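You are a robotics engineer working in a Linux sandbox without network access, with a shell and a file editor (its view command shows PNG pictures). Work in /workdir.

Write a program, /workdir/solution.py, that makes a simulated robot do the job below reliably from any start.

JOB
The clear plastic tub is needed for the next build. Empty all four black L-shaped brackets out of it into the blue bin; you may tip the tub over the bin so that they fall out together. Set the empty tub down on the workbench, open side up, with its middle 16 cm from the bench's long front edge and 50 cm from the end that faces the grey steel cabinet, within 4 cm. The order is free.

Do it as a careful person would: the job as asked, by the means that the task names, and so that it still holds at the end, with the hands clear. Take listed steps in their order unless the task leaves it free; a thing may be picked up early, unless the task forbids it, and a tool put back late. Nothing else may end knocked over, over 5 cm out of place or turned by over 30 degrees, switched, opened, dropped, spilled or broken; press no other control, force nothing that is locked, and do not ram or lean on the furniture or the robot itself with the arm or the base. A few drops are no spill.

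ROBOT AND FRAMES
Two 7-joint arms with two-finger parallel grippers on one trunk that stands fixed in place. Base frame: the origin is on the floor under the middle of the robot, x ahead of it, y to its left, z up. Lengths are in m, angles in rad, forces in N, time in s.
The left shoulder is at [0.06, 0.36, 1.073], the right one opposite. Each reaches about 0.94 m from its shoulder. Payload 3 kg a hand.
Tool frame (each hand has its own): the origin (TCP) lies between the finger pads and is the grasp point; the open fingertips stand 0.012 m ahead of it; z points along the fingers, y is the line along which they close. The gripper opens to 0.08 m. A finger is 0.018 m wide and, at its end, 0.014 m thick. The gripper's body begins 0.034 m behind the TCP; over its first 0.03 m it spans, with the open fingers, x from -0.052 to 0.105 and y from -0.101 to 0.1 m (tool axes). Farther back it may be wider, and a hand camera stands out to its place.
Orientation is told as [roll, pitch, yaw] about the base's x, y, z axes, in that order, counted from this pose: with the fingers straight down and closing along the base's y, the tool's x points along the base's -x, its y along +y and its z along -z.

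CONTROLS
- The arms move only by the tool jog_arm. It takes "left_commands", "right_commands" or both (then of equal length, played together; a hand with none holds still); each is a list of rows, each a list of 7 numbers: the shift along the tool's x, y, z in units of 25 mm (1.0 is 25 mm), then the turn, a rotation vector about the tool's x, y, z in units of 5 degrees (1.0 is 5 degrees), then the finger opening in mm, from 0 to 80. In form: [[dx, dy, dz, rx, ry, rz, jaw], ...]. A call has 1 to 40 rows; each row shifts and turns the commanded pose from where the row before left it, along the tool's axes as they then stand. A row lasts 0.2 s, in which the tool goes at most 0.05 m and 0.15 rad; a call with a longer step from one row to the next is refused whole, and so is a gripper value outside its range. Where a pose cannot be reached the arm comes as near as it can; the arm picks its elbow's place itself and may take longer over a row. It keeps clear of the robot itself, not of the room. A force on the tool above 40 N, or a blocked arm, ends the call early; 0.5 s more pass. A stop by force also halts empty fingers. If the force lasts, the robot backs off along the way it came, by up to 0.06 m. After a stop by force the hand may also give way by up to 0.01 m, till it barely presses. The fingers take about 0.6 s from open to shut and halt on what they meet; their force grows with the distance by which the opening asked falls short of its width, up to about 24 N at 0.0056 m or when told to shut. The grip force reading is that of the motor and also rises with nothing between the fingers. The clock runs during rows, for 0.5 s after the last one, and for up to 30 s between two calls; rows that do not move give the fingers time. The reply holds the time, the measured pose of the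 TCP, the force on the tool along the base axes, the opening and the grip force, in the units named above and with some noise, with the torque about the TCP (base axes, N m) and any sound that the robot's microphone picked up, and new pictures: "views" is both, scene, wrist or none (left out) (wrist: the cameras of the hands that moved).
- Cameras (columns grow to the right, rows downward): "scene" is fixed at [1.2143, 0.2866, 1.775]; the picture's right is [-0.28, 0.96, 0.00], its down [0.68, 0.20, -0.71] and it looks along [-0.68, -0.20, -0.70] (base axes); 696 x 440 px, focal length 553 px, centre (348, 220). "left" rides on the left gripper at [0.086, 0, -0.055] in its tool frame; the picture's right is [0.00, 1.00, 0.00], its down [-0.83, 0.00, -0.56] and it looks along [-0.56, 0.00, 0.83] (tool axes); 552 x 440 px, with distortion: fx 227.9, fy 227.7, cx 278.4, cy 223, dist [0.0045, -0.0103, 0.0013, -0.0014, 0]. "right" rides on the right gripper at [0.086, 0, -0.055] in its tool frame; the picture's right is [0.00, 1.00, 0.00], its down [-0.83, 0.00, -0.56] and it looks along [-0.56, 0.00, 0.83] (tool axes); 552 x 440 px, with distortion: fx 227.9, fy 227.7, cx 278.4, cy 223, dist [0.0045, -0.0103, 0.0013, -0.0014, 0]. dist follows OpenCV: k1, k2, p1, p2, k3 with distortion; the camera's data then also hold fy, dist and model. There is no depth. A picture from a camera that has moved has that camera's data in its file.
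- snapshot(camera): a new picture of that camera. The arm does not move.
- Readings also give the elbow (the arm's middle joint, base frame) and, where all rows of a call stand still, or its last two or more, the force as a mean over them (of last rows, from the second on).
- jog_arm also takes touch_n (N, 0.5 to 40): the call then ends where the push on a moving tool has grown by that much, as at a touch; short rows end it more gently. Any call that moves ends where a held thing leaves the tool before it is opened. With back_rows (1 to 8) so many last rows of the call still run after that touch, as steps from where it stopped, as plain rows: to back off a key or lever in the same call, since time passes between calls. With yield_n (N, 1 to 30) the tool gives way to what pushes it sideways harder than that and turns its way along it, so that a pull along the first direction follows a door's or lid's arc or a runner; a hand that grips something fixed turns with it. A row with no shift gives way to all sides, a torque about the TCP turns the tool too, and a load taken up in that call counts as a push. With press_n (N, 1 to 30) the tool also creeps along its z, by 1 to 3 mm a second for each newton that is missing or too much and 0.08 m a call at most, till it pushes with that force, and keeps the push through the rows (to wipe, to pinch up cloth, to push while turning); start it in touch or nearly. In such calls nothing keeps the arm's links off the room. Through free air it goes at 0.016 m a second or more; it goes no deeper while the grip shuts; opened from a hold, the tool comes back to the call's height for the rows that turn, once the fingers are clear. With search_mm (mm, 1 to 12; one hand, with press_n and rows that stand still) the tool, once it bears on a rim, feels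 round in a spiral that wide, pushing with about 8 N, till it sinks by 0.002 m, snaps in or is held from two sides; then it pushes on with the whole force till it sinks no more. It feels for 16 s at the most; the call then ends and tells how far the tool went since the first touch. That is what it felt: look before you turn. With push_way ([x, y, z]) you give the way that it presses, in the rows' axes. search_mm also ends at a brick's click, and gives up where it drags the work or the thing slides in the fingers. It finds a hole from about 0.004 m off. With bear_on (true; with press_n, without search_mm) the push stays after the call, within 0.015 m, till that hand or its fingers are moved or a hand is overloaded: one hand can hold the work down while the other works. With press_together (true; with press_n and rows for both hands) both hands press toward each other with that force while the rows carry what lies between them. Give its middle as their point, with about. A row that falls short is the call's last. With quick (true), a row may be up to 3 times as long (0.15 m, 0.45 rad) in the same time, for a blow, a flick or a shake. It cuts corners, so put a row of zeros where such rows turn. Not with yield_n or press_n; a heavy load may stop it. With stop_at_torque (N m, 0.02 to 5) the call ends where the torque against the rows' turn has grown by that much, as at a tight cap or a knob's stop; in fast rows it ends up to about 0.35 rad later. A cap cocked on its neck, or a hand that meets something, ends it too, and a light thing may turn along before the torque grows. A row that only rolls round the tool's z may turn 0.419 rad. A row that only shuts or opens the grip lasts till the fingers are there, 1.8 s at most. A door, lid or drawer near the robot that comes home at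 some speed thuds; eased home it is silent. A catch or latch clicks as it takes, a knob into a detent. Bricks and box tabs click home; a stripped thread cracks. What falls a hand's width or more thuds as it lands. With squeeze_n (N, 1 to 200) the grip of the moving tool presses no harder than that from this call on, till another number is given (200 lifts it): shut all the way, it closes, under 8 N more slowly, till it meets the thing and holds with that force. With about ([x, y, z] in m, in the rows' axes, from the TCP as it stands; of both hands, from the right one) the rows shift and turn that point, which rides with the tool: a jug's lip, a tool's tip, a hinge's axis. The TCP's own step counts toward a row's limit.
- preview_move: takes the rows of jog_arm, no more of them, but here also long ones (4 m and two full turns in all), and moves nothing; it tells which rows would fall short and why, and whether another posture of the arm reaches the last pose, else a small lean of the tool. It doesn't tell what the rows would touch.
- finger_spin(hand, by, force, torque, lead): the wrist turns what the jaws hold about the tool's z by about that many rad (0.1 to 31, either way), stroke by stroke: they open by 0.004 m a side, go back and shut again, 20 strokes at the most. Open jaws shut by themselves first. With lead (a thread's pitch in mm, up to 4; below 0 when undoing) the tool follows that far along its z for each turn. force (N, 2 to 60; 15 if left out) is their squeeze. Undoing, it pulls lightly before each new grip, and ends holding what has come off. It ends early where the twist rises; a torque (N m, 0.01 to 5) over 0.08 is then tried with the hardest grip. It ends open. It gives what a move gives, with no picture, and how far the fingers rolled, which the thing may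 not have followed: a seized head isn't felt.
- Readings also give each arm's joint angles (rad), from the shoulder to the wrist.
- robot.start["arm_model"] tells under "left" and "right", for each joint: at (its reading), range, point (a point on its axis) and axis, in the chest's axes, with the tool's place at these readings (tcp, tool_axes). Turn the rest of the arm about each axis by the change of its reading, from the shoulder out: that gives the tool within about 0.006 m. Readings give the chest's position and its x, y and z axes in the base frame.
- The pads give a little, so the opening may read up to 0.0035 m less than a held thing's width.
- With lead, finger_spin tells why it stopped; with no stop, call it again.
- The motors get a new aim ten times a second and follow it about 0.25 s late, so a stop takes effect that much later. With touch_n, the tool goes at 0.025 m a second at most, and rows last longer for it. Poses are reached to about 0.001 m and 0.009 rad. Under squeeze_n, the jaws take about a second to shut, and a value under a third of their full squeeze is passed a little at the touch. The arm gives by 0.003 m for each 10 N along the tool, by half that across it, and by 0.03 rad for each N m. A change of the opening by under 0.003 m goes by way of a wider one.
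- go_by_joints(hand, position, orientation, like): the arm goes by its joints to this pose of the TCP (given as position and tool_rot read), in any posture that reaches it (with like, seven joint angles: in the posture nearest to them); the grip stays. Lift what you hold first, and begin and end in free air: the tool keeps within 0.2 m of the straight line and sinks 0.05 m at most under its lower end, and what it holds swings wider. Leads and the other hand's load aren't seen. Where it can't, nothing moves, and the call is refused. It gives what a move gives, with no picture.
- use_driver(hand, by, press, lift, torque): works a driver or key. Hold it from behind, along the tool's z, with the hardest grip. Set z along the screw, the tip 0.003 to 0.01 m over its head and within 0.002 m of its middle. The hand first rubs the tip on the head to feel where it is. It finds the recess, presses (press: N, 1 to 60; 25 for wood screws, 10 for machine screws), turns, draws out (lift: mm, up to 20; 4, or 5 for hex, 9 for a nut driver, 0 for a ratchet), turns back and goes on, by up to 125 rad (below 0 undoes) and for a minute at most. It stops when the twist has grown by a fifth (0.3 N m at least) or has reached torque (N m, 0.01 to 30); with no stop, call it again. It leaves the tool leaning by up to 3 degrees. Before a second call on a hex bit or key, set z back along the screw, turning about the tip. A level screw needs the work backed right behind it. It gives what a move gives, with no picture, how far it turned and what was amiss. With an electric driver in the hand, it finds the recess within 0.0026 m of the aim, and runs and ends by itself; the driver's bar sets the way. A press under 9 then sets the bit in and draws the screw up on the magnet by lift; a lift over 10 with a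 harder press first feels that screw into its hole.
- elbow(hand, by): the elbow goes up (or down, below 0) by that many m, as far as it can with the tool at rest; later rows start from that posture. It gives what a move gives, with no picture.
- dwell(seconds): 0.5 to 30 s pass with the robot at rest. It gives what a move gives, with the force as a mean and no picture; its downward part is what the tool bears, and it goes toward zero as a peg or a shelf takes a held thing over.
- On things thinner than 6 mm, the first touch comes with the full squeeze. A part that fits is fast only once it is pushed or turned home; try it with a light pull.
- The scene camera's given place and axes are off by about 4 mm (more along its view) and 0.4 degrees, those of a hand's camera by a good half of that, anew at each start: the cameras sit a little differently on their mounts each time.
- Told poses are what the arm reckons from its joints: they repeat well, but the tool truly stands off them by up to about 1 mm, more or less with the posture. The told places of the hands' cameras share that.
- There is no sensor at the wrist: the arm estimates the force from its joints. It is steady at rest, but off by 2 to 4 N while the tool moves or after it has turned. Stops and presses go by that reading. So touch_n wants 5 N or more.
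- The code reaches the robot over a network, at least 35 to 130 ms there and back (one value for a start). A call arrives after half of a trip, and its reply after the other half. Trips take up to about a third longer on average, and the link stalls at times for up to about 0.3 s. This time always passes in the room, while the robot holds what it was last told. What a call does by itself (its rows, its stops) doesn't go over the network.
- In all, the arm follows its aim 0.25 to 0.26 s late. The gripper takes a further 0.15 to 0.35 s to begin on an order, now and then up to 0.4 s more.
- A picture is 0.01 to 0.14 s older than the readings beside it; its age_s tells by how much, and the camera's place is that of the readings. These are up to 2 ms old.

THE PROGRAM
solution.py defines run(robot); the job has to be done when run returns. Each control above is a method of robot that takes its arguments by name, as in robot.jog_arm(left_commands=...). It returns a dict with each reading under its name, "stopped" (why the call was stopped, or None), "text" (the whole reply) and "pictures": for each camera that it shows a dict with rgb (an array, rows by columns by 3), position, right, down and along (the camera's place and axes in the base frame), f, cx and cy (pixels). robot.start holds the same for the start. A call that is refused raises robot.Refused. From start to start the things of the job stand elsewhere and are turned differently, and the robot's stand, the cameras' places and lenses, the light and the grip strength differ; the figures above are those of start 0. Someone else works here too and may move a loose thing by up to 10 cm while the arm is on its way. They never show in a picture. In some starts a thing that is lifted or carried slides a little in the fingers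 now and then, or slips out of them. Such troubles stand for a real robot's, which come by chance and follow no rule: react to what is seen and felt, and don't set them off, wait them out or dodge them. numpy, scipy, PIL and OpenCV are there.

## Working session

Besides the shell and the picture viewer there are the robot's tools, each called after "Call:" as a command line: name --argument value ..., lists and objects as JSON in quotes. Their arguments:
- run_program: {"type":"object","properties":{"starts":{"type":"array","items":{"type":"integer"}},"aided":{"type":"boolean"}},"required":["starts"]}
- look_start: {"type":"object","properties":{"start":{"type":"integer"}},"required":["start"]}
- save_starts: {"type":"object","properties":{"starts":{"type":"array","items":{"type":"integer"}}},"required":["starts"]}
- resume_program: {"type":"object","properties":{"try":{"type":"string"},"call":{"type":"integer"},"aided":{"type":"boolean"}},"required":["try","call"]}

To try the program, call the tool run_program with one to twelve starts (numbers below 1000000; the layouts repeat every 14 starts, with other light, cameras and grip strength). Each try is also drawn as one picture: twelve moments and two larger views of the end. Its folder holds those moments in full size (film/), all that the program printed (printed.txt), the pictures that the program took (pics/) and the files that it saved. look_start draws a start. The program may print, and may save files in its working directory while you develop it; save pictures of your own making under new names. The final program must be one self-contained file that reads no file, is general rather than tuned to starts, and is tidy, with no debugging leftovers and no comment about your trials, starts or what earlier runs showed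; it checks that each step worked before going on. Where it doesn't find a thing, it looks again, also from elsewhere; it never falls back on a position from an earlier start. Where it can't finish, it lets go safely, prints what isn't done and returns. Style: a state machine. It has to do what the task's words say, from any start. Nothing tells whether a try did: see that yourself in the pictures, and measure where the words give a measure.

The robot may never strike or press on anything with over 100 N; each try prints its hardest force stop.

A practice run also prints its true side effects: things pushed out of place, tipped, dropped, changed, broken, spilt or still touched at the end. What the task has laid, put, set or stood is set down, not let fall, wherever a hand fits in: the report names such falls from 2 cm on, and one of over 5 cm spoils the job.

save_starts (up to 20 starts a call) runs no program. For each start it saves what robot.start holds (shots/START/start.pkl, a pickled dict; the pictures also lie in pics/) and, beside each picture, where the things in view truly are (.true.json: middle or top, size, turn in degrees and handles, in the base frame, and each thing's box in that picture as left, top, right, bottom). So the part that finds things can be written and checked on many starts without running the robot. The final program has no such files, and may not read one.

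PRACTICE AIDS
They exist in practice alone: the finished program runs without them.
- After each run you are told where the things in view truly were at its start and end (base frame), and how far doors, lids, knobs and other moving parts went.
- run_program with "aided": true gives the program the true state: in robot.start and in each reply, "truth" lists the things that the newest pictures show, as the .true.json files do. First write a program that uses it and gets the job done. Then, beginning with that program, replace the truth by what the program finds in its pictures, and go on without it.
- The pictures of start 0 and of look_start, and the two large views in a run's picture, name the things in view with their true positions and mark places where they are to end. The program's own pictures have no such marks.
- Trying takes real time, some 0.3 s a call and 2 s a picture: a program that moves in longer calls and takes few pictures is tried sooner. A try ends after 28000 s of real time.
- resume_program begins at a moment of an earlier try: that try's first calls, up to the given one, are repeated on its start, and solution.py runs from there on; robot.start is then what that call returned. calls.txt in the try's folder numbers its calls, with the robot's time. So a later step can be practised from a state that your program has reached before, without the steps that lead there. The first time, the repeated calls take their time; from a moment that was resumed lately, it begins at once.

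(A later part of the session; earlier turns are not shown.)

```bash
cd /workdir/dev; ls -la; cat build.sh; cat p1_geometry.py; cat p2_planning.py
```

```text
total 196
drwxr-xr-x 2 agent agent  4096 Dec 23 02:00 .
drwxr-xr-x 8 agent agent  4096 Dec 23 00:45 ..
-rw-r--r-- 1 agent agent  7193 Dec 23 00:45 aided.py
-rw-r--r-- 1 agent agent   259 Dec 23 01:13 build.sh
-rw-r--r-- 1 agent agent   811 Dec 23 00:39 chk.py
-rw-r--r-- 1 agent agent   212 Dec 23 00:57 data.py
-rw-r--r-- 1 agent agent   769 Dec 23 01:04 dbg1.py
-rw-r--r-- 1 agent agent   522 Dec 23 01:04 dbg2.py
-rw-r--r-- 1 agent agent  1254 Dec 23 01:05 dbg3.py
-rw-r--r-- 1 agent agent   529 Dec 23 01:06 dbg4.py
-rw-r--r-- 1 agent agent   538 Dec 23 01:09 dbg5.py
-rw-r--r-- 1 agent agent   380 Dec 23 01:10 dbg6.py
-rw-r--r-- 1 agent agent  1816 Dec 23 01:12 dbg7.py
-rw-r--r-- 1 agent agent  1953 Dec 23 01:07 ev1.py
-rw-r--r-- 1 agent agent  1058 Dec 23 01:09 ev2.py
-rw-r--r-- 1 agent agent   878 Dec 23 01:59 ev3.py
-rw-r--r-- 1 agent agent   886 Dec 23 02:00 ev4.py
-rw-r--r-- 1 agent agent  3479 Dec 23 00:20 exp1.py
-rw-r--r-- 1 agent agent  1263 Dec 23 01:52 exp2.py
-rw-r--r-- 1 agent agent  2178 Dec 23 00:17 explore1.py
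-rw-r--r-- 1 agent agent  3405 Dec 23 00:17 kin.py
-rw-r--r-- 1 agent agent  1337 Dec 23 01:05 load.py
-rw-r--r-- 1 agent agent   432 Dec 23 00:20 mont.py
-rw-r--r-- 1 agent agent  7210 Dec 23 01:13 old_p1.py
-rw-r--r-- 1 agent agent 10886 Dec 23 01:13 old_p2.py
-rw-r--r-- 1 agent agent  7530 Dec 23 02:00 p1_geometry.py
-rw-r--r-- 1 agent agent 12605 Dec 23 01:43 p2_planning.py
-rw-r--r-- 1 agent agent 16516 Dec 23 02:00 p3_vision.py
-rw-r--r-- 1 agent agent  4019 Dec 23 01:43 p4_machine.py
-rw-r--r-- 1 agent agent 11422 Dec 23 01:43 p5_job.py
-rw-r--r-- 1 agent agent   539 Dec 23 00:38 show.py
-rw-r--r-- 1 agent agent  3690 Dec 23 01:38 spy.py
-rw-r--r-- 1 agent agent  3690 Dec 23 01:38 spy_c.py
-rw-r--r-- 1 agent agent   544 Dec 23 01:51 summ.sh
-rw-r--r-- 1 agent agent   301 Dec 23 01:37 tr.py
cd /workdir/dev; cat p1_geometry.py p2_planning.py p3_vision.py p4_machine.py p5_job.py "$@" > ../solution.py; python3 -c "import ast;ast.parse(open('/workdir/solution.py').read())"; python3 -m pyflakes ../solution.py 2>/dev/null | head; wc -l ../solution.py
from collections import namedtuple

import cv2
import numpy as np
from scipy import ndimage
from scipy.spatial.transform import Rotation

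# Known things, in m. A box's frame lies in the middle of its underside, x along its length.
BENCH_Z = 0.90
TUB = np.array([0.200, 0.145, 0.052])
TUB_DRAFT = np.radians(5.5)
BIN = np.array([0.235, 0.150, 0.125])       # +x is the end with the low wall
BIN_LOW_WALL = 0.065
GOAL_FROM_FRONT, GOAL_FROM_END = 0.16, 0.50
WORK_DEPTH = 0.29                           # the bench's front strip; tools lie behind it

DOWN = np.diag([-1.0, 1.0, -1.0])
NO_POINTS = np.empty((0, 3))
HOVER = 0.16
SWING = 14                                  # poses on the way to a place above the bench
PINCH_DEPTH = 0.023
JAW_WALL = 28                               # mm


# ---------------------------------------------------------------- geometry

def rot(axis, angle):
    return Rotation.from_rotvec(np.asarray(axis, float) * angle).as_matrix()


def rot_x(a):
    c, s = np.cos(a), np.sin(a)
    return np.array([[1, 0, 0], [0, c, -s], [0, s, c]])


def rot_y(a):
    c, s = np.cos(a), np.sin(a)
    return np.array([[c, 0, s], [0, 1, 0], [-s, 0, c]])


def rot_z(a):
    c, s = np.cos(a), np.sin(a)
    return np.array([[c, -s, 0], [s, c, 0], [0, 0, 1]])


def rotvec(R):
    return Rotation.from_matrix(R).as_rotvec()


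def frame(R, p):
    T = np.eye(4)
    T[:3, :3], T[:3, 3] = R, p
    return T


def on_bench(x, y, yaw):
    return frame(rot_z(yaw), [x, y, BENCH_Z])


def inv(T):
    return np.linalg.inv(T)


def apply(T, points):
    """Points (n, 3) moved by one pose or by a stack of poses."""
    return np.asarray(points) @ np.swapaxes(T[..., :3, :3], -1, -2) + T[..., None, :3, 3]


def raised(T, height):
    return frame(T[:3, :3], T[:3, 3] + [0, 0, height])


def apart(A, B):
    """How far the end of a box moves between two poses, about."""
    return np.linalg.norm(A[:3, 3] - B[:3, 3]) + 0.1 * np.linalg.norm(rotvec(A[:3, :3].T @ B[:3, :3]))


def wrap(angle, period=2 * np.pi):
    return (angle + period / 2) % period - period / 2


def heading(v):
    return np.arctan2(v[1], v[0])


def outline(length, width, z, n):
    """4 n points round a level rectangle."""
    c = np.array([[1, 1], [-1, 1], [-1, -1], [1, -1], [1, 1]]) * [length / 2, width / 2]
    xy = np.vstack([np.linspace(a, b, n, endpoint=False) for a, b in zip(c, c[1:])])
    return np.column_stack([xy, np.full(len(xy), z)])


def box_distance(T, size, points):
    """Distance of points from a solid box; negative inside."""
    d = np.abs((points - T[:3, 3]) @ T[:3, :3] - [0, 0, size[2] / 2]) - np.asarray(size) / 2
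    return np.linalg.norm(np.maximum(d, 0), axis=-1) + np.minimum(d.max(axis=-1), 0)


def blend(A, B, n, yaw=0.0):
    """n poses from A to B, of whose turn `yaw` is made about the vertical."""
    s = np.arange(1, n + 1)[:, None] / n
    rest = rotvec(A[:3, :3].T @ rot_z(-yaw) @ B[:3, :3])
    path = np.tile(np.eye(4), (n, 1, 1))
    path[:, :3, :3] = (Rotation.from_rotvec(s * [0, 0, yaw]).as_matrix() @ A[:3, :3]
                       @ Rotation.from_rotvec(s * rest).as_matrix())
    path[:, :3, 3] = A[:3, 3] + s * (B[:3, 3] - A[:3, 3])
    return path


def resample(start, path, step, turn):
    """The path from `start` on, cut so that no step exceeds `step` (m) or `turn` (rad)."""
    poses = []
    for T in path:
        size = max(np.linalg.norm(T[:3, 3] - start[:3, 3]) / step,
                   np.linalg.norm(rotvec(start[:3, :3].T @ T[:3, :3])) / turn)
        poses.extend(blend(start, T, max(1, int(np.ceil(size)))))
        start = T
    return poses


def rows_along(start, path, jaw):
    rows = []
    for T in path:
        D = inv(start) @ T
        rows.append([float(v) for v in (*(D[:3, 3] / 0.025), *(np.degrees(rotvec(D[:3, :3])) / 5), jaw)])
        start = T
    return rows


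TUB_FLOOR = TUB[:2] - 2 * TUB[2] * np.tan(TUB_DRAFT)
TUB_POINTS = np.vstack([outline(*TUB, 16), outline(*TUB_FLOOR, 0, 16)])

# Balls (x, y, z, radius; tool frame) that enclose the hand, its camera and the wrist.
HAND = np.array([[0, y, -0.064, 0.033] for y in np.linspace(-0.075, 0.075, 7)]
                + [[-0.03, 0, -0.06, 0.03], [0.085, 0, -0.065, 0.035], [0.05, 0, -0.09, 0.035],
                   [0, 0.035, -0.025, 0.015], [0, -0.035, -0.025, 0.015], [0, 0, -0.12, 0.055],
                   [0, 0, -0.17, 0.075], [0, 0, -0.22, 0.07], [0, 0, -0.26, 0.06]])
FOREARM_RADIUS = 0.075


class Chain:
    """Kinematics of one arm, for many postures at once."""

    def __init__(self, start, side):
        model = start["arm_model"][side]
        C = np.array(start["chest axes"], float).T
        chest = np.array(start["chest position"], float)
        self.at, self.range = np.array(model["at"]), np.array(model["range"])
        self.point = np.array(model["point"]) @ C.T + chest
        self.axis = np.array(model["axis"]) @ C.T
        self.axis /= np.linalg.norm(self.axis, axis=1)[:, None]
        self.cross = np.array([np.cross(np.eye(3), a) for a in self.axis])
        tool_axes = Rotation.from_matrix(C @ np.array(model["tool_axes"]).T).as_matrix()
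        self.tool = frame(tool_axes, C @ model["tcp"] + chest)
        self.shoulder = self.point[1]
        self.roll_sign = -np.sign(self.axis[6] @ tool_axes[:, 2])

    def forward(self, q):
        R, t = np.tile(np.eye(3), (len(q), 1, 1)), np.zeros((len(q), 3))
        points, axes = np.empty((2, len(q), 7, 3))
        for j, K in enumerate(self.cross):
            points[:, j], axes[:, j] = R @ self.point[j] + t, R @ self.axis[j]
            d = (q[:, j] - self.at[j])[:, None, None]
            R = R @ (np.eye(3) + np.sin(d) * K + (1 - np.cos(d)) * (K @ K))
            t = points[:, j] - R @ self.point[j]
        return R @ self.tool[:3, :3], R @ self.tool[:3, 3] + t, points, axes

    def solve(self, q, poses, steps=5):
        """Postures near q that reach the poses, their errors and their joints' places."""
        low, high = self.range[:, 0] + 0.03, self.range[:, 1] - 0.03
        for k in range(steps + 1):
            R, p, points, axes = self.forward(q)
            D = poses[:, :3, :3] @ R.transpose(0, 2, 1)
            error = np.hstack([poses[:, :3, 3] - p, 0.3 * Rotation.from_matrix(D).as_rotvec()])
            if k == steps:
                return q, np.linalg.norm(error, axis=1), points
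            Jt = np.concatenate([np.cross(axes, p[:, None] - points), 0.3 * axes], axis=2)
            outward = (Jt @ error[..., None])[..., 0] * (q - (low + high) / 2) > 0
            weight = np.where(outward, np.clip(np.minimum(q - low, high - q) / 0.4, 0.01, 1), 1.0)
            W = Jt * weight[..., None]
            dq = (W @ np.linalg.solve(Jt.transpose(0, 2, 1) @ W + 1e-4 * np.eye(6), error[..., None]))[..., 0]
            dq *= np.minimum(1, 0.3 / (np.abs(dq).max(axis=1) + 1e-9))[:, None]
            q = np.clip(q + dq, low, high)

    def swing(self, q, A, B, n=SWING):
        """A path between two about upright poses that turns the way the wrist has room for."""
        yaw = heading(B[:3, 1]) - heading(A[:3, 1])
        carried = heading(B[:3, 3] - self.shoulder) - heading(A[:3, 3] - self.shoulder)
        to_middle = carried + self.roll_sign * (self.range[6].mean() - q[6])
        return blend(A, B, n, to_middle + wrap(yaw - to_middle))

    def spare_reach(self, poses):
        """Rough reach to spare (m) at about upright poses."""
        flange = poses[..., :3, 3] - 0.207 * poses[..., :3, 2]
        return 0.80 - np.linalg.norm(flange - self.shoulder, axis=-1)


# ---------------------------------------------------------------- planning

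class World:
    """What is known of the bench and the things on it."""

    def __init__(self):
        self.bench = None       # at the front corner by the cabinet; x to the back, y along the edge
        self.bin = None
        self.tub = None
        self.in_tub = np.empty((0, 3))          # points of what lies in the tub
        self.in_the_way = np.empty((0, 3))      # points of dark things on the bench

    @property
    def goal(self):
        return apply(self.bench, [[GOAL_FROM_FRONT, GOAL_FROM_END, 0]])[0]

    def depth(self, points):
        """How far points lie behind the bench's front edge."""
        return (points - self.bench[:3, 3]) @ self.bench[:3, 0]

    def clearance(self, centres, radii):
        """Least gap between balls (..., n, 3) and the bin, the bench and the tools on it."""
        height = centres[..., 2] - BENCH_Z
        if self.bin is None:
            return (height - 0.15 - radii).min(axis=-1)
        depth = self.depth(centres)
        gaps = [box_distance(self.bin, BIN, centres), np.maximum(height, -depth),
                np.maximum(height - 0.05, WORK_DEPTH + 0.02 - depth),
                np.maximum(height - 0.15, WORK_DEPTH + 0.14 - depth)]
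        return (np.min(gaps, axis=0) - radii).min(axis=-1)

    def hand_clearance(self, poses):
        return self.clearance(apply(poses, HAND[:, :3]), HAND[:, 3])

    def gap_to_bin_walls(self, poses):
        """Least gap between the bin's walls and a tub at each of the poses."""
        local = apply(inv(self.bin) @ poses, TUB_POINTS)
        out = np.abs(local[..., :2]) - BIN[:2] / 2
        beside = np.linalg.norm(np.maximum(out, 0), axis=-1) - np.minimum(out.max(axis=-1), 0)
        return np.hypot(beside, np.maximum(local[..., 2] - BIN[2], 0)).min(axis=-1)

    def keep_over_bench(self, paths, pinch):
        """The paths, bent so that the held tub never hangs out over the bench's front edge."""
        depth = self.depth((paths @ inv(pinch))[..., :3, 3])
        least = np.minimum(0.06, np.minimum(depth[..., :1], depth[..., -1:]))
        paths = paths.copy()
        paths[..., :3, 3] += np.maximum(least - depth, 0)[..., None] * self.bench[:3, 0]
        return paths

    def room_for_tub(self, poses):
        """Least gap round a tub that stands at each of the poses."""
        rim = apply(poses, outline(*TUB, 8))
        depth = self.depth(rim)
        room = np.minimum(box_distance(self.bin, BIN, rim), WORK_DEPTH + 0.02 - depth).min(axis=-1)
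        room = np.minimum(room, depth.min(axis=-1) + 0.03)
        if len(self.in_the_way):
            room = np.minimum(room, box_distance(np.eye(4), TUB, apply(inv(poses), self.in_the_way)).min(axis=-1))
        return room


def ranked(plans):
    """Plans (score, ...), the best first."""
    return sorted(plans, key=lambda plan: -plan[0])


def rate_paths(chain, q, paths, world):
    """Follows paths (n, k, 4, 4) from posture q: the least margin of each and its last posture.

    A margin of 1 is ample; below 0 the path is out of reach or collides."""
    q = np.broadcast_to(q, (len(paths), 7))
    margin = np.minimum(1.0, (world.hand_clearance(paths).min(axis=1) - 0.005) / 0.03)
    for k in range(paths.shape[1]):
        q, error, joints = chain.solve(q, paths[:, k])
        forearm = joints[:, 4:5] + np.linspace(0, 0.8, 5)[:, None] * (joints[:, 3:4] - joints[:, 4:5])
        joint_room = np.minimum(q - chain.range[:, 0], chain.range[:, 1] - q).min(axis=1)
        stretch = np.linalg.norm(joints[:, 4] - chain.shoulder, axis=1)
        margin = np.min([margin, (world.clearance(forearm, FOREARM_RADIUS) - 0.01) / 0.04,
                         (joint_room - 0.06) / 0.3, (0.716 - stretch) / 0.03, (0.003 - error) / 0.001], axis=0)
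    return margin, q


def wall_pinches():
    """Tool poses in the tub's frame that pinch a wall from above, the camera over the next corner."""
    pinches = []
    for wall in range(4):
        out = TUB[wall % 2] / 2 - 0.0015 - PINCH_DEPTH * np.tan(TUB_DRAFT)
        along = (TUB[1 - wall % 2] - TUB[1]) / 2
        for flip in (1, -1):
            R = rot_z(wall * np.pi / 2)
            pinches.append(frame(R @ rot_y(TUB_DRAFT) @ rot_z(flip * np.pi / 2) @ DOWN,
                                 R @ [out, -flip * along, TUB[2] - PINCH_DEPTH]))
    return np.array(pinches)


def reach_down(chain, q, start, target):
    """From `start` to above `target` and down to it."""
    above = raised(target, HOVER)
    return np.concatenate([chain.swing(q, start, above), blend(above, target, 4)])


TIP_ANGLES = np.radians(np.arange(0, 126, 7.8))
SAFE_STEP = 8
SAFE_TILT = TIP_ANGLES[SAFE_STEP]
TIP_DIP = 0.04


def tipping(chain, world, pinch, lean, way, shift):
    """Tool poses that tip the held tub over a far corner, and how deep that corner dips into the bin.

    The tub's low side lies `lean` off the direction away from the hand; it tips toward the heading
    `way`, its lip `shift` along the bin from the middle."""
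    away = np.round(heading(pinch[:3, 2]) / (np.pi / 2)) * np.pi / 2
    low = away + lean
    lip = np.array([np.sign(np.cos(low)) * TUB[0] / 2, np.sign(np.sin(low)) * TUB[1] / 2, TUB[2]])
    forward = world.bin[:3, :3].T @ [np.cos(way), np.sin(way), 0]
    aim = apply(world.bin, [[shift - 0.01 - 0.015 * forward[0], 0.012 * forward[1], 0]])[0]
    tubs = np.tile(np.eye(4), (len(TIP_ANGLES), 1, 1))
    tubs[:, :3, :3] = [rot_z(way) @ rot_y(a) @ rot_z(-low) for a in TIP_ANGLES]
    tubs[:, :3, 3] = aim - tubs[:, :3, :3] @ lip
    tubs[:, 2, 3] += BIN[2] - apply(tubs, TUB_POINTS)[..., 2].min(axis=1) + BENCH_Z

    # Nothing leaves the tub below the safe tilt: till then it may be where the arm reaches with ease.
    early = np.clip((SAFE_TILT - TIP_ANGLES) / np.radians(45), 0, 1)[:, None]
    tubs[:, :2, 3] += early * (world.bin[:2, 3] - tubs[0, :2, 3])
    inward = chain.shoulder[:2] - tubs[:, :2, 3]
    inward /= np.linalg.norm(inward, axis=1)[:, None]
    tubs[:, :2, 3] += inward * np.clip(0.06 - chain.spare_reach(tubs @ pinch)[:, None], 0, 0.14 * early)

    # From then on the corner sinks into the bin, as far as tub and hand stay clear of its walls.
    local = apply(inv(world.bin) @ tubs, TUB_POINTS)
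    inset = (BIN[:2] / 2 - np.abs(local[..., :2])).min(axis=-1)
    late = np.clip((TIP_ANGLES - SAFE_TILT) / np.radians(20), 0, 1)[:, None]
    dip = np.clip((inset - 0.022) * 4, 0, late * (TIP_DIP + 0.02))
    lift = (BIN[2] + 0.02 + 0.015 * early - dip - local[..., 2]).max(axis=1)
    balls = apply(inv(world.bin) @ tubs @ pinch, HAND[:, :3])
    beside = np.linalg.norm(np.maximum(np.abs(balls[..., :2]) - BIN[:2] / 2, 0), axis=-1)
    keep = HAND[:, 3] + 0.025
    floor = np.where(beside < keep, BIN[2] + np.sqrt(np.maximum(keep ** 2 - beside ** 2, 0)), keep + 0.02)
    tubs[:, 2, 3] += np.maximum(lift, (floor - balls[..., 2]).max(axis=1))
    lip_height = apply(tubs, [lip])[:, 0, 2] - BENCH_Z
    leaving = (TIP_ANGLES > np.radians(80)) & (TIP_ANGLES < np.radians(112))
    return tubs @ pinch, BIN[2] - lip_height[leaving].mean()


def plan_pours(chain, q, start, pinch, world):
    """Ways (score, path) to carry the held tub to the bin and tip it out, the best first."""
    radial = heading(world.bin[:3, 3] - chain.shoulder)
    nearer = -np.sign(np.cos(heading(world.bin[:3, 0]) - radial))
    options = []
    for sign in (1, -1):
        for lean in np.radians([30, 45, 58]):
            for way in np.radians(np.arange(75, 151, 15)):
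                for shift in (0.0, 0.035 * nearer):
                    tip, dip = tipping(chain, world, pinch, sign * lean, radial + sign * way, shift)
                    merit = dip / TIP_DIP - abs(lean - np.pi / 4) - 8 * abs(shift)
                    options.append((merit, world.keep_over_bench(chain.swing(q, start, tip[0]), pinch), tip))
    paths = np.array([np.concatenate(o[1:]) for o in options])
    margins, _ = rate_paths(chain, q, paths, world)
    clear = world.gap_to_bin_walls(paths @ inv(pinch)).min(axis=1) > 0.012
    return ranked((merit + 1.5 * m, path) for m, ok, (merit, _, _), path in zip(margins, clear, options, paths)
                  if m > 0 and ok)


YAWS = np.radians(np.arange(0, 360, 15))


def plan_places(chain, q, start, pinch, world, tubs, merit, most):
    """Ways (score, path) to stand the held tub at one of the poses `tubs`, the best first."""
    tools = tubs @ pinch
    room, reach, clear = world.room_for_tub(tubs), chain.spare_reach(tools), world.hand_clearance(tools)
    merit = merit + np.minimum(room / 0.04, 1) + np.minimum(reach / 0.05, 1) + np.minimum(clear / 0.03, 1)
    usable = (room > 0.012) & (reach > 0) & (clear > 0.008) & np.isfinite(merit)
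    best = [i for i in np.argsort(-merit) if usable[i]][:most]
    if not best:
        return []
    paths = world.keep_over_bench(np.array([reach_down(chain, q, start, tools[i]) for i in best]), pinch)
    margins, ends = rate_paths(chain, q, paths, world)
    return ranked((merit[i] + m - 0.1 * abs(end[6] - q[6]), path)
                  for i, m, end, path in zip(best, margins, ends, paths) if m > 0)


def plan_goal(chain, q, start, pinch, world, misses=(0.0, 0.01)):
    """Ways to stand the held tub on its goal, or as little off it as it must be."""
    plans = []
    for miss in misses:
        spots = [world.goal[:2] + miss * rot_z(a)[:2, 0] for a in (YAWS[::3] if miss else [0])]
        tubs = np.array([on_bench(*spot, yaw) for spot in spots for yaw in YAWS])
        plans = plans or plan_places(chain, q, start, pinch, world, tubs, 0.0, 60)
    return plans


def plan_relay(chain, q, start, pinch, world, helper):
    """Ways to stand the held tub where the other arm takes it with ease."""
    middle = (inv(world.bench) @ world.bin)[1, 3]
    spots = apply(world.bench, [[x, middle + y, 0] for x in np.arange(0.07, 0.21, 0.015)
                                for y in np.arange(-0.3, 0.301, 0.015)])
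    tubs = np.array([on_bench(x, y, yaw) for x, y, _ in spots for yaw in YAWS])
    tubs = tubs[chain.spare_reach(tubs @ pinch) > 0]
    tubs = tubs[world.room_for_tub(tubs) > 0.012]
    takes = tubs[:, None] @ wall_pinches()
    ease = np.minimum(helper.spare_reach(takes) / 0.05, (world.hand_clearance(takes) - 0.005) / 0.03).max(axis=1)
    return plan_places(chain, q, start, pinch, world, tubs, np.where(ease > 0.2, 2 * np.minimum(ease, 1), -np.inf), 150)


LEADS_ON = 20


def plan_grasps(chain, q, start, world, loaded, bad_grasps):
    """Ways (score, path, pinch) to take the tub; those from which the job goes on score LEADS_ON more."""
    pinches = wall_pinches()
    paths = np.array([reach_down(chain, q, start, world.tub @ pinch) for pinch in pinches])
    plans = []
    for pinch, path, margin, end in zip(pinches, paths, *rate_paths(chain, q, paths, world)):
        if margin <= 0:
            continue
        onward = (plan_pours if loaded else plan_goal)(chain, end, path[SWING - 1], pinch, world)
        under_fingers = (np.abs(apply(inv(path[-1]), world.in_tub)[:, :2]) < [0.009, 0.024]).all(axis=1).any()
        failures = sum(apart(path[-1], bad) < 0.02 for bad in bad_grasps)
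        plans.append((1.5 * margin - 0.1 * abs(end[6] - q[6]) - 1.5 * under_fingers - 3 * failures
                      + (LEADS_ON + onward[0][0] if onward else 0), path, pinch))
    return plans


CAMERA_IN_TOOL = np.array([0.086, 0.0, -0.055])


def viewpoint(eye, target, yaw=None):
    """The tool pose with its camera at `eye` and the target in the clear part of the picture."""
    d = np.asarray(target, float) - eye
    yaw = heading(d) if yaw is None else yaw
    slant = np.arctan2(d[0] * np.cos(yaw) + d[1] * np.sin(yaw), -d[2])
    R = rot_z(yaw) @ rot_y(np.radians(22) - slant) @ DOWN
    return frame(R, eye - R @ CAMERA_IN_TOOL)


def plan_looks(chain, q, start, world, spot, height):
    """Ways (score, path) to poses from which the hand's camera looks steeply down on a spot, the best first."""
    inward = np.append(chain.shoulder[:2] - spot[:2], 0)
    inward /= np.linalg.norm(inward)
    options = []
    for back in (0.0, 0.04, 0.08, 0.13, 0.19):
        for yaw in np.radians(np.arange(0, 360, 30)):
            eye = spot + back * inward + [-0.04 * np.cos(yaw), -0.04 * np.sin(yaw), height]
            options.append((back, chain.swing(q, start, viewpoint(eye, spot, yaw), 10)))
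    margins, ends = rate_paths(chain, q, np.array([path for _, path in options]), world)
    return ranked((m - 12 * back - 0.25 * abs(end[6] - q[6]), path)
                  for m, end, (back, path) in zip(margins, ends, options) if m > 0)
```

```bash
cd /workdir/dev; cat p3_vision.py
```

```text
# ---------------------------------------------------------------- vision

Sample = namedtuple("Sample", "warm light blue clear")


class View:
    """A picture with its camera.

    `warm` is 1 on the wood, about 0.5 on wood behind the clear tub, 0 on grey and below 0 on the bin.
    `light` is the brightness, 1 on the wood. `clear` is 0 where the camera's own hand is in the way."""

    def __init__(self, picture, tool=None, jaw=0.08):
        self.eye = np.array(picture["position"], float)
        self.axes = np.array([picture[k] for k in ("right", "down", "along")], float)
        self.f = np.array([picture["f"], picture.get("fy", picture["f"])])
        self.centre = np.array([picture["cx"], picture["cy"]]) - 0.5
        self.dist = picture.get("dist", np.zeros(5))
        rgb = cv2.GaussianBlur(picture["rgb"].astype(np.float32), (0, 0), 0.8)
        self.clear = np.ones(rgb.shape[:2], np.float32)
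        if tool is not None:
            for s in (1, -1):
                finger = [[x, s * (jaw / 2 + y), z] for x in (-0.014, 0.014)
                          for y, z in ((-0.004, 0.015), (0.019, 0.015), (-0.004, -0.02), (0.004, -0.04), (0.042, -0.04))]
                self.clear[self.cover(apply(tool, finger))] = 0
            self.clear[int(0.87 * len(rgb)):] = 0
        tint = np.log((rgb[..., 0] + 10) / (rgb[..., 2] + 10))
        seen = tint[self.clear > 0]
        neutral = seen[np.abs(seen) < 0.18]
        tint -= np.median(neutral) if len(neutral) > 2000 else 0
        light = rgb.sum(axis=2)
        lit = (self.clear > 0) & (light >= np.percentile(light, 30))
        wood = lit & (tint >= min(0.7 * np.percentile(tint[lit], 98), tint[lit].max()))
        self.warm = tint / max(np.median(tint[wood]), 0.45)
        self.light = light / np.median(light[wood])
        self.blue = rgb[..., 2]

    def project(self, points):
        c = (np.asarray(points) - self.eye) @ self.axes.T
        xy = c[..., :2] / np.maximum(c[..., 2:], 1e-4)
        x, y = xy[..., 0], xy[..., 1]
        r2 = np.minimum(x * x + y * y, 3.0)
        k1, k2, p1, p2, k3 = self.dist
        bend = np.stack([2 * p1 * x * y + p2 * (r2 + 2 * x * x), p1 * (r2 + 2 * y * y) + 2 * p2 * x * y], axis=-1)
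        xy = xy * (1 + r2 * (k1 + r2 * (k2 + r2 * k3)))[..., None] + np.clip(bend, -0.05, 0.05)
        return np.clip(xy * self.f + self.centre, -5000, 5000)

    def sample(self, points):
        pixels = np.moveaxis(self.project(points)[..., ::-1], -1, 0)
        warm, light, blue, clear = (ndimage.map_coordinates(layer, pixels, order=1)
                                    for layer in (self.warm, self.light, self.blue, self.clear))
        return Sample(warm, light, blue, clear > 0.99)

    def cover(self, points):
        """Mask of the pixels within the outline of the points."""
        mask = np.zeros(self.clear.shape, np.uint8)
        cv2.fillConvexPoly(mask, cv2.convexHull(np.round(self.project(points)).astype(np.int32)), 1)
        return mask > 0


Fit = namedtuple("Fit", "pose support share")


class Shape:
    """An open box with sloping sides, and the test by which its outline shows in a picture."""

    def __init__(self, top, foot, height, front_height, contrast):
        self.contrast = contrast
        low, high, front = outline(*foot, 0, 1), outline(*top, height, 1), outline(*top, front_height, 1)
        after = [1, 2, 3, 0]
        walls = np.cross(low[after] - low, high - low)
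        walls /= np.linalg.norm(walls, axis=1)[:, None]
        up = np.array([0, 0, 1.0])
        edges = [edge for i, j, rim in zip(range(4), after, (high, high, high, front))
                 for edge in ((rim[i], rim[j], walls[i], up, 22), (low[i], low[j], walls[i], -up, 22),
                              (low[j], high[j], walls[i], walls[j], 4))]
        rows = [(a + s * (b - a), (b - a) / np.linalg.norm(b - a), n1, n2)
                for a, b, n1, n2, count in edges for s in np.linspace(0.08, 0.92, count)]
        self.points, self.along, self.face1, self.face2 = map(np.array, zip(*rows))

    def silhouette(self, T, view):
        """Points on the outline as the view sees it, and the way outward from each."""
        ray = self.points - apply(inv(T), [view.eye])
        on = ((ray * self.face1).sum(axis=1) < 0) != ((ray * self.face2).sum(axis=1) < 0)
        out = np.cross(ray[on], self.along[on])
        out *= (np.sign((out * (self.face1 + self.face2)[on]).sum(axis=1)) / np.linalg.norm(out, axis=1))[:, None]
        return apply(T, self.points[on]), out @ T[:3, :3].T

    def measure(self, T, view, reach):
        """For each outline point: its place, the way outward, the offset (m) of the edge found,
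        the size of a pixel, whether an edge was found and how surely one should show there."""
        points, out = self.silhouette(T, view)
        ray = points - view.eye
        pixel = np.maximum(ray @ view.axes[2], 0.01) / view.f[0]
        span = np.linspace(-1, 1, 41)
        offsets = span * np.maximum(reach, 3 * pixel)[:, None]
        gap = np.maximum(2 * pixel, reach / 20)[:, None]
        inner, outer = (view.sample(points[:, None] + (offsets + s * gap)[..., None] * out[:, None]) for s in (-1, 1))
        strength, due = self.contrast(inner, outer, -ray[:, 2:] / np.linalg.norm(ray, axis=1)[:, None])
        due = due * (inner.clear & outer.clear)
        strength = np.where(due > 0, strength, 0) * (1 - 0.3 * span ** 2)
        near = np.abs(offsets - np.take_along_axis(offsets, strength.argmax(axis=1)[:, None], 1)) <= gap
        weight = near * np.maximum(strength - 0.6 * strength.max(axis=1, keepdims=True), 0) + 1e-9
        offset = (weight * offsets).sum(axis=1) / weight.sum(axis=1)
        return points, out, offset, pixel, strength.max(axis=1) > 0, due[:, 30]

    def measure_all(self, T, views, reach):
        return map(np.concatenate, zip(*(self.measure(T, view, reach) for view in views)))

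    def fit(self, start, views, reaches):
        """Slides and turns the box on the bench till its outline suits the views.

        `support` counts the outline points that show their edge, in the direction that has the
        fewest; `share` is the part of the outline due that was found."""
        T, motion = start, np.zeros(3)
        prior = np.diag(1 / np.array([0.03, 0.03, 0.3]) ** 2)
        for reach in reaches:
            points, out, offset, pixel, found, _ = self.measure_all(T, views, reach)
            J = np.column_stack([out[:, :2], np.cross(points - T[:3, 3], out)[:, 2]])
            noise = np.hypot(pixel, 0.001)
            step = np.zeros(3)
            for spread in (reach, reach / 2, reach / 4, reach / 4):
                misfit = (offset - J @ step) / np.maximum(spread, 1.5 * noise)
                weight = found / ((1 + misfit ** 2) * 3 * noise) ** 2
                step = np.linalg.solve(J.T @ (J * weight[:, None]) + prior, J.T @ (weight * offset) - prior @ motion)
            motion += step
            T = frame(rot_z(motion[2]) @ start[:3, :3], start[:3, 3] + [*motion[:2], 0])
        _, out, offset, pixel, found, due = self.measure_all(T, views, 0.005)
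        hit = found & (np.abs(offset) < np.maximum(0.0035, 1.6 * pixel))
        across = out[hit, :2] / (np.linalg.norm(out[hit, :2], axis=1)[:, None] + 1e-9)
        return Fit(T, np.linalg.eigvalsh(across.T @ across)[0], hit.sum() / max(hit.sum() + due[~hit].sum(), 1))


def clear_on_wood(inner, outer, steepness):
    """The tub pales the wood behind it; seen at a slant, it does so only faintly."""
    step = outer.warm - inner.warm
    edge = (step > 0.1) & (outer.warm > 0.62) & (inner.warm > 0.08) & (inner.light > 0.5)
    due = (outer.warm > 0.25) & (outer.light > 0.4) & (inner.warm > -0.2)
    return edge * np.sqrt(np.abs(step)), due * np.clip((steepness - 0.55) / 0.3, 0.15, 1)


def blue_on_anything(inner, outer, steepness):
    """The bin is colder than all round it, though its foot mirrors the wood."""
    step = np.clip(outer.warm, -1, 1) - np.clip(inner.warm, -1, 1)
    edge = (step > 0.3) & (outer.warm > -0.35) & ((inner.warm < -0.15) | (inner.warm < 0.6) & (inner.light < 0.7))
    return edge * np.sqrt(np.abs(step)), np.ones(step.shape)


TUB_SHAPE = Shape(TUB[:2], TUB_FLOOR, TUB[2], TUB[2], clear_on_wood)
BIN_SHAPE = Shape(BIN[:2], BIN[:2] - 0.008, BIN[2], BIN_LOW_WALL, blue_on_anything)
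FROM_AFAR = (0.04, 0.03, 0.02, 0.012, 0.006, 0.003)
FROM_NEAR = (0.012, 0.008, 0.005, 0.003)
CELL, FINE_CELL = 0.004, 0.002


def level_grid(z, cell=CELL):
    """Points of a level plane before the robot; rows go along x, columns along y."""
    x, y = np.meshgrid(np.arange(0.3, 1.15, cell), np.arange(-1.1, 0.9, cell), indexing="ij")
    return np.stack([x, y, np.full_like(x, z)], axis=-1)


def fit_line(u, v):
    """Slope and offset of the line v(u) that most points lie on, and how many do."""
    best = np.zeros(len(u), bool)
    for slope in np.linspace(-0.2, 0.2, 41):
        rest = v - slope * u
        close = np.abs(rest[:, None] - rest) < 0.004
        best = max(best, close[close.sum(axis=1).argmax()], key=np.sum)
    return (*np.polyfit(u[best], v[best], 1), best.sum())


def find_bench(view):
    """The frame of the bench's front corner at the cabinet's end (the robot's right), or None."""
    grid = level_grid(BENCH_Z, FINE_CELL)
    seen = view.sample(grid)
    labels, count = ndimage.label(ndimage.binary_opening((seen.warm > 0.5) & (seen.light > 0.3) & seen.clear, iterations=2))
    if not count:
        return None
    wood = labels == 1 + np.bincount(labels.ravel())[1:].argmax()
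    edges = []
    for axis in (0, 1):
        top, clear, place = (np.moveaxis(a, axis, 0) for a in (wood, seen.clear, grid))
        first, line = top.argmax(axis=0), np.arange(top.shape[1])
        points = place[first, line][(first > 6) & clear[first - 6, line]]
        if len(points) < 60:
            return None
        edges.append(fit_line(points[:, 1 - axis], points[:, axis] - FINE_CELL / 2))
    (a, x0, front_count), (b, y0, end_count) = edges
    if front_count < 90 or end_count < 50 or abs(a + b) > 0.06:
        return None
    x = (x0 + a * y0) / (1 - a * b)
    return on_bench(x, y0 + b * x, -np.arctan(a))


def box_candidates(views, size, judge, count):
    """The likeliest poses for a box that the judge sees within its outline and not round it."""
    grid = level_grid(BENCH_Z + size[2] / 2)
    samples = [view.sample(grid) for view in views]
    evidence = sum(s.clear * judge(s) for s in samples) / np.maximum(sum(s.clear for s in samples), 1)
    span = np.arange(-45, 46) * CELL
    u, v = np.meshgrid(span, span, indexing="ij")
    yaws = np.radians(np.arange(0, 180, 7.5))
    scores = []
    for yaw in yaws:
        out = np.maximum(np.abs(u * np.cos(yaw) + v * np.sin(yaw)) - size[0] / 2,
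                         np.abs(v * np.cos(yaw) - u * np.sin(yaw)) - size[1] / 2)
        inside, ring = out < 0, (out > 0.012) & (out < 0.04)
        kernel = inside / inside.sum() - ring / ring.sum()
        scores.append(cv2.filter2D(evidence.astype(np.float32), -1, kernel.astype(np.float32)))
    scores = np.array(scores)
    for _ in range(count):
        k, i, j = np.unravel_index(scores.argmax(), scores.shape)
        yield on_bench(*grid[i, j, :2], yaws[k])
        similar = np.abs(wrap(yaws - yaws[k], np.pi)) < 0.4
        scores[similar, max(i - 8, 0):i + 9, max(j - 8, 0):j + 9] = -np.inf


def find_bin(views):
    """The bin's pose, or None."""
    guesses = box_candidates(views, BIN, lambda s: np.where((s.warm < -0.5) & (s.light > 0.12), 1, -1), 5)
    fits = [BIN_SHAPE.fit(T @ frame(rot_z(turn), np.zeros(3)), views, FROM_AFAR) for T in guesses for turn in (0, np.pi)]
    best = max(fits, key=lambda fit: fit.share * (fit.support >= 10))
    return best.pose if best.support >= 10 and best.share > 0.6 else None


def find_tub(views):
    """The pose of the tub as it stands on the bench, or None."""
    guesses = box_candidates(views, TUB, lambda s: (s.light > 0.45) * (s.warm > 0.2) * np.clip((0.8 - s.warm) * 8, -1, 1), 8)
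    fits = [TUB_SHAPE.fit(T, views, FROM_AFAR[1:]) for T in guesses]
    best = max(fits, key=lambda fit: fit.share * min(fit.support, 30))
    return best.pose if best.support >= 15 and best.share > 0.75 else None


def follow_tub(view, last):
    """The tub's pose if it stands close to where it was last seen, else None."""
    fit = TUB_SHAPE.fit(last, [view], FROM_NEAR)
    return fit.pose if fit.support >= 12 and fit.share > 0.6 and apart(fit.pose, last) < 0.02 else None


def tub_stands_at(view, tub, world):
    """Whether a close view suits this pose: the wood is pale behind the tub and nowhere else."""
    span = np.arange(-0.16, 0.16, 0.003)
    spots = np.stack(np.meshgrid(span + view.eye[0], span + view.eye[1], [BENCH_Z]), axis=-1).reshape(-1, 3)
    rays = view.eye - spots
    depth = world.depth(spots)
    useful = (rays[:, 2] > 0.6 * np.linalg.norm(rays, axis=1)) & (depth > 0.006) & (depth < WORK_DEPTH)
    spots, rays = spots[useful], rays[useful]
    passing = spots[:, None] + np.linspace(0, TUB[2], 14)[:, None] * (rays / rays[:, 2:])[:, None]
    behind = box_distance(tub, TUB - [0.02, 0.02, 0], passing).min(axis=1) <= 0
    beside = box_distance(tub, TUB, passing).min(axis=1) > 0.005
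    seen = view.sample(spots)
    wrong = behind & (seen.warm > 0.85) | beside & (seen.warm > 0.2) & (seen.warm < 0.68)
    return (wrong & (seen.light > 0.5) & seen.clear).sum() <= 0.03 * seen.clear.sum()


def floor_grid(box, size):
    """Points just above the bench over a rectangle round a frame."""
    x, y = (np.arange(-s / 2, s / 2, FINE_CELL) for s in size)
    return apply(box, np.stack(np.meshgrid(x, y, [0.008], indexing="ij"), axis=-1)[:, :, 0])


def black_patches(view, grid, where):
    """The points of each black patch that shows on that part of a grid."""
    seen = view.sample(grid)
    black = ndimage.binary_opening((seen.light < 0.33) & (seen.warm > -0.9) & seen.clear & where)
    labels, count = ndimage.label(ndimage.binary_closing(black, iterations=2))
    patches = [grid[labels == k + 1] for k in range(count)]
    return [patch for patch in patches if len(patch) * FINE_CELL ** 2 > 1.5e-4]


def parts_in_tub(view, tub, world):
    grid = floor_grid(tub, TUB_FLOOR - 0.008)
    return np.vstack([NO_POINTS, *black_patches(view, grid, world.depth(grid) > 0.005)])


def parts_on_bench(view, world):
    """Black patches of a bracket's size on the bench's front strip, outside the bin and the tub."""
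    along = (inv(world.bench) @ world.bin)[1, 3]
    grid = floor_grid(world.bench @ frame(np.eye(3), [0.2, along, 0]), (0.39, 1.0))
    rays = view.eye - grid
    where = rays[..., 2] > 0.65 * np.linalg.norm(rays, axis=-1)
    for box, size in ((world.bin, BIN), (world.tub, TUB)):
        passing = grid[..., None, :] + np.linspace(0, size[2], 12)[:, None] * (rays / rays[..., 2:])[..., None, :]
        where &= box_distance(box, size, passing).min(axis=-1) > 0.008
    return [patch for patch in black_patches(view, grid, where)
            if world.depth(patch).max() < WORK_DEPTH + 0.02 and np.ptp(patch, axis=0).max() < 0.11]


def parts_show_in_bin(view, bin_pose):
    seen = view.sample(floor_grid(bin_pose, BIN[:2] - 0.03))
    black = seen.clear & (seen.blue < 0.55 * np.percentile(seen.blue[seen.clear], 60))
    return ndimage.binary_opening(black).sum() * FINE_CELL ** 2 > 8e-4


def rim_slope(view, tool, pinch):
    """Tangent of the angle, off the fingers' direction, under which the hand's camera sees the rim of
    the wall below it; None if that rim does not stand out. The tangent shrinks as the tub slides out."""
    tub = inv(pinch)[:3, :3]
    inward = tub @ np.round(np.cross(pinch[:3, 0], [0, 0, 1]))
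    inward *= np.sign(inward @ inv(pinch)[:3, 3])
    eye = apply(inv(tool), [view.eye])[0]
    slopes = np.arange(0.1, 0.75, 0.004)
    across = np.array([-0.05, -0.036, -0.01, 0, 0.01, 0.036, 0.05])
    points = np.zeros((len(slopes), len(across), 1, 3)) + [0, 0, -PINCH_DEPTH]
    points[..., 0, 0] = eye[0] - (slopes[:, None] + across) * (-PINCH_DEPTH - eye[2])
    blue = np.log(view.sample(apply(tool, points + np.linspace(0.007, 0.03, 30)[:, None] * inward)).blue + 20)
    band = blue[:, 2:5].mean(axis=1)
    ridge = np.median(band - np.maximum(blue[:, :2].mean(axis=1), blue[:, 5:].mean(axis=1)), axis=1)
    ridge = ndimage.uniform_filter1d(ridge, 5)
    best = ridge.argmax()
    rival = ridge[np.abs(slopes - slopes[best]) > 0.04].max()
    return slopes[best] if ridge[best] > max(0.035, 2 * rival) else None
```

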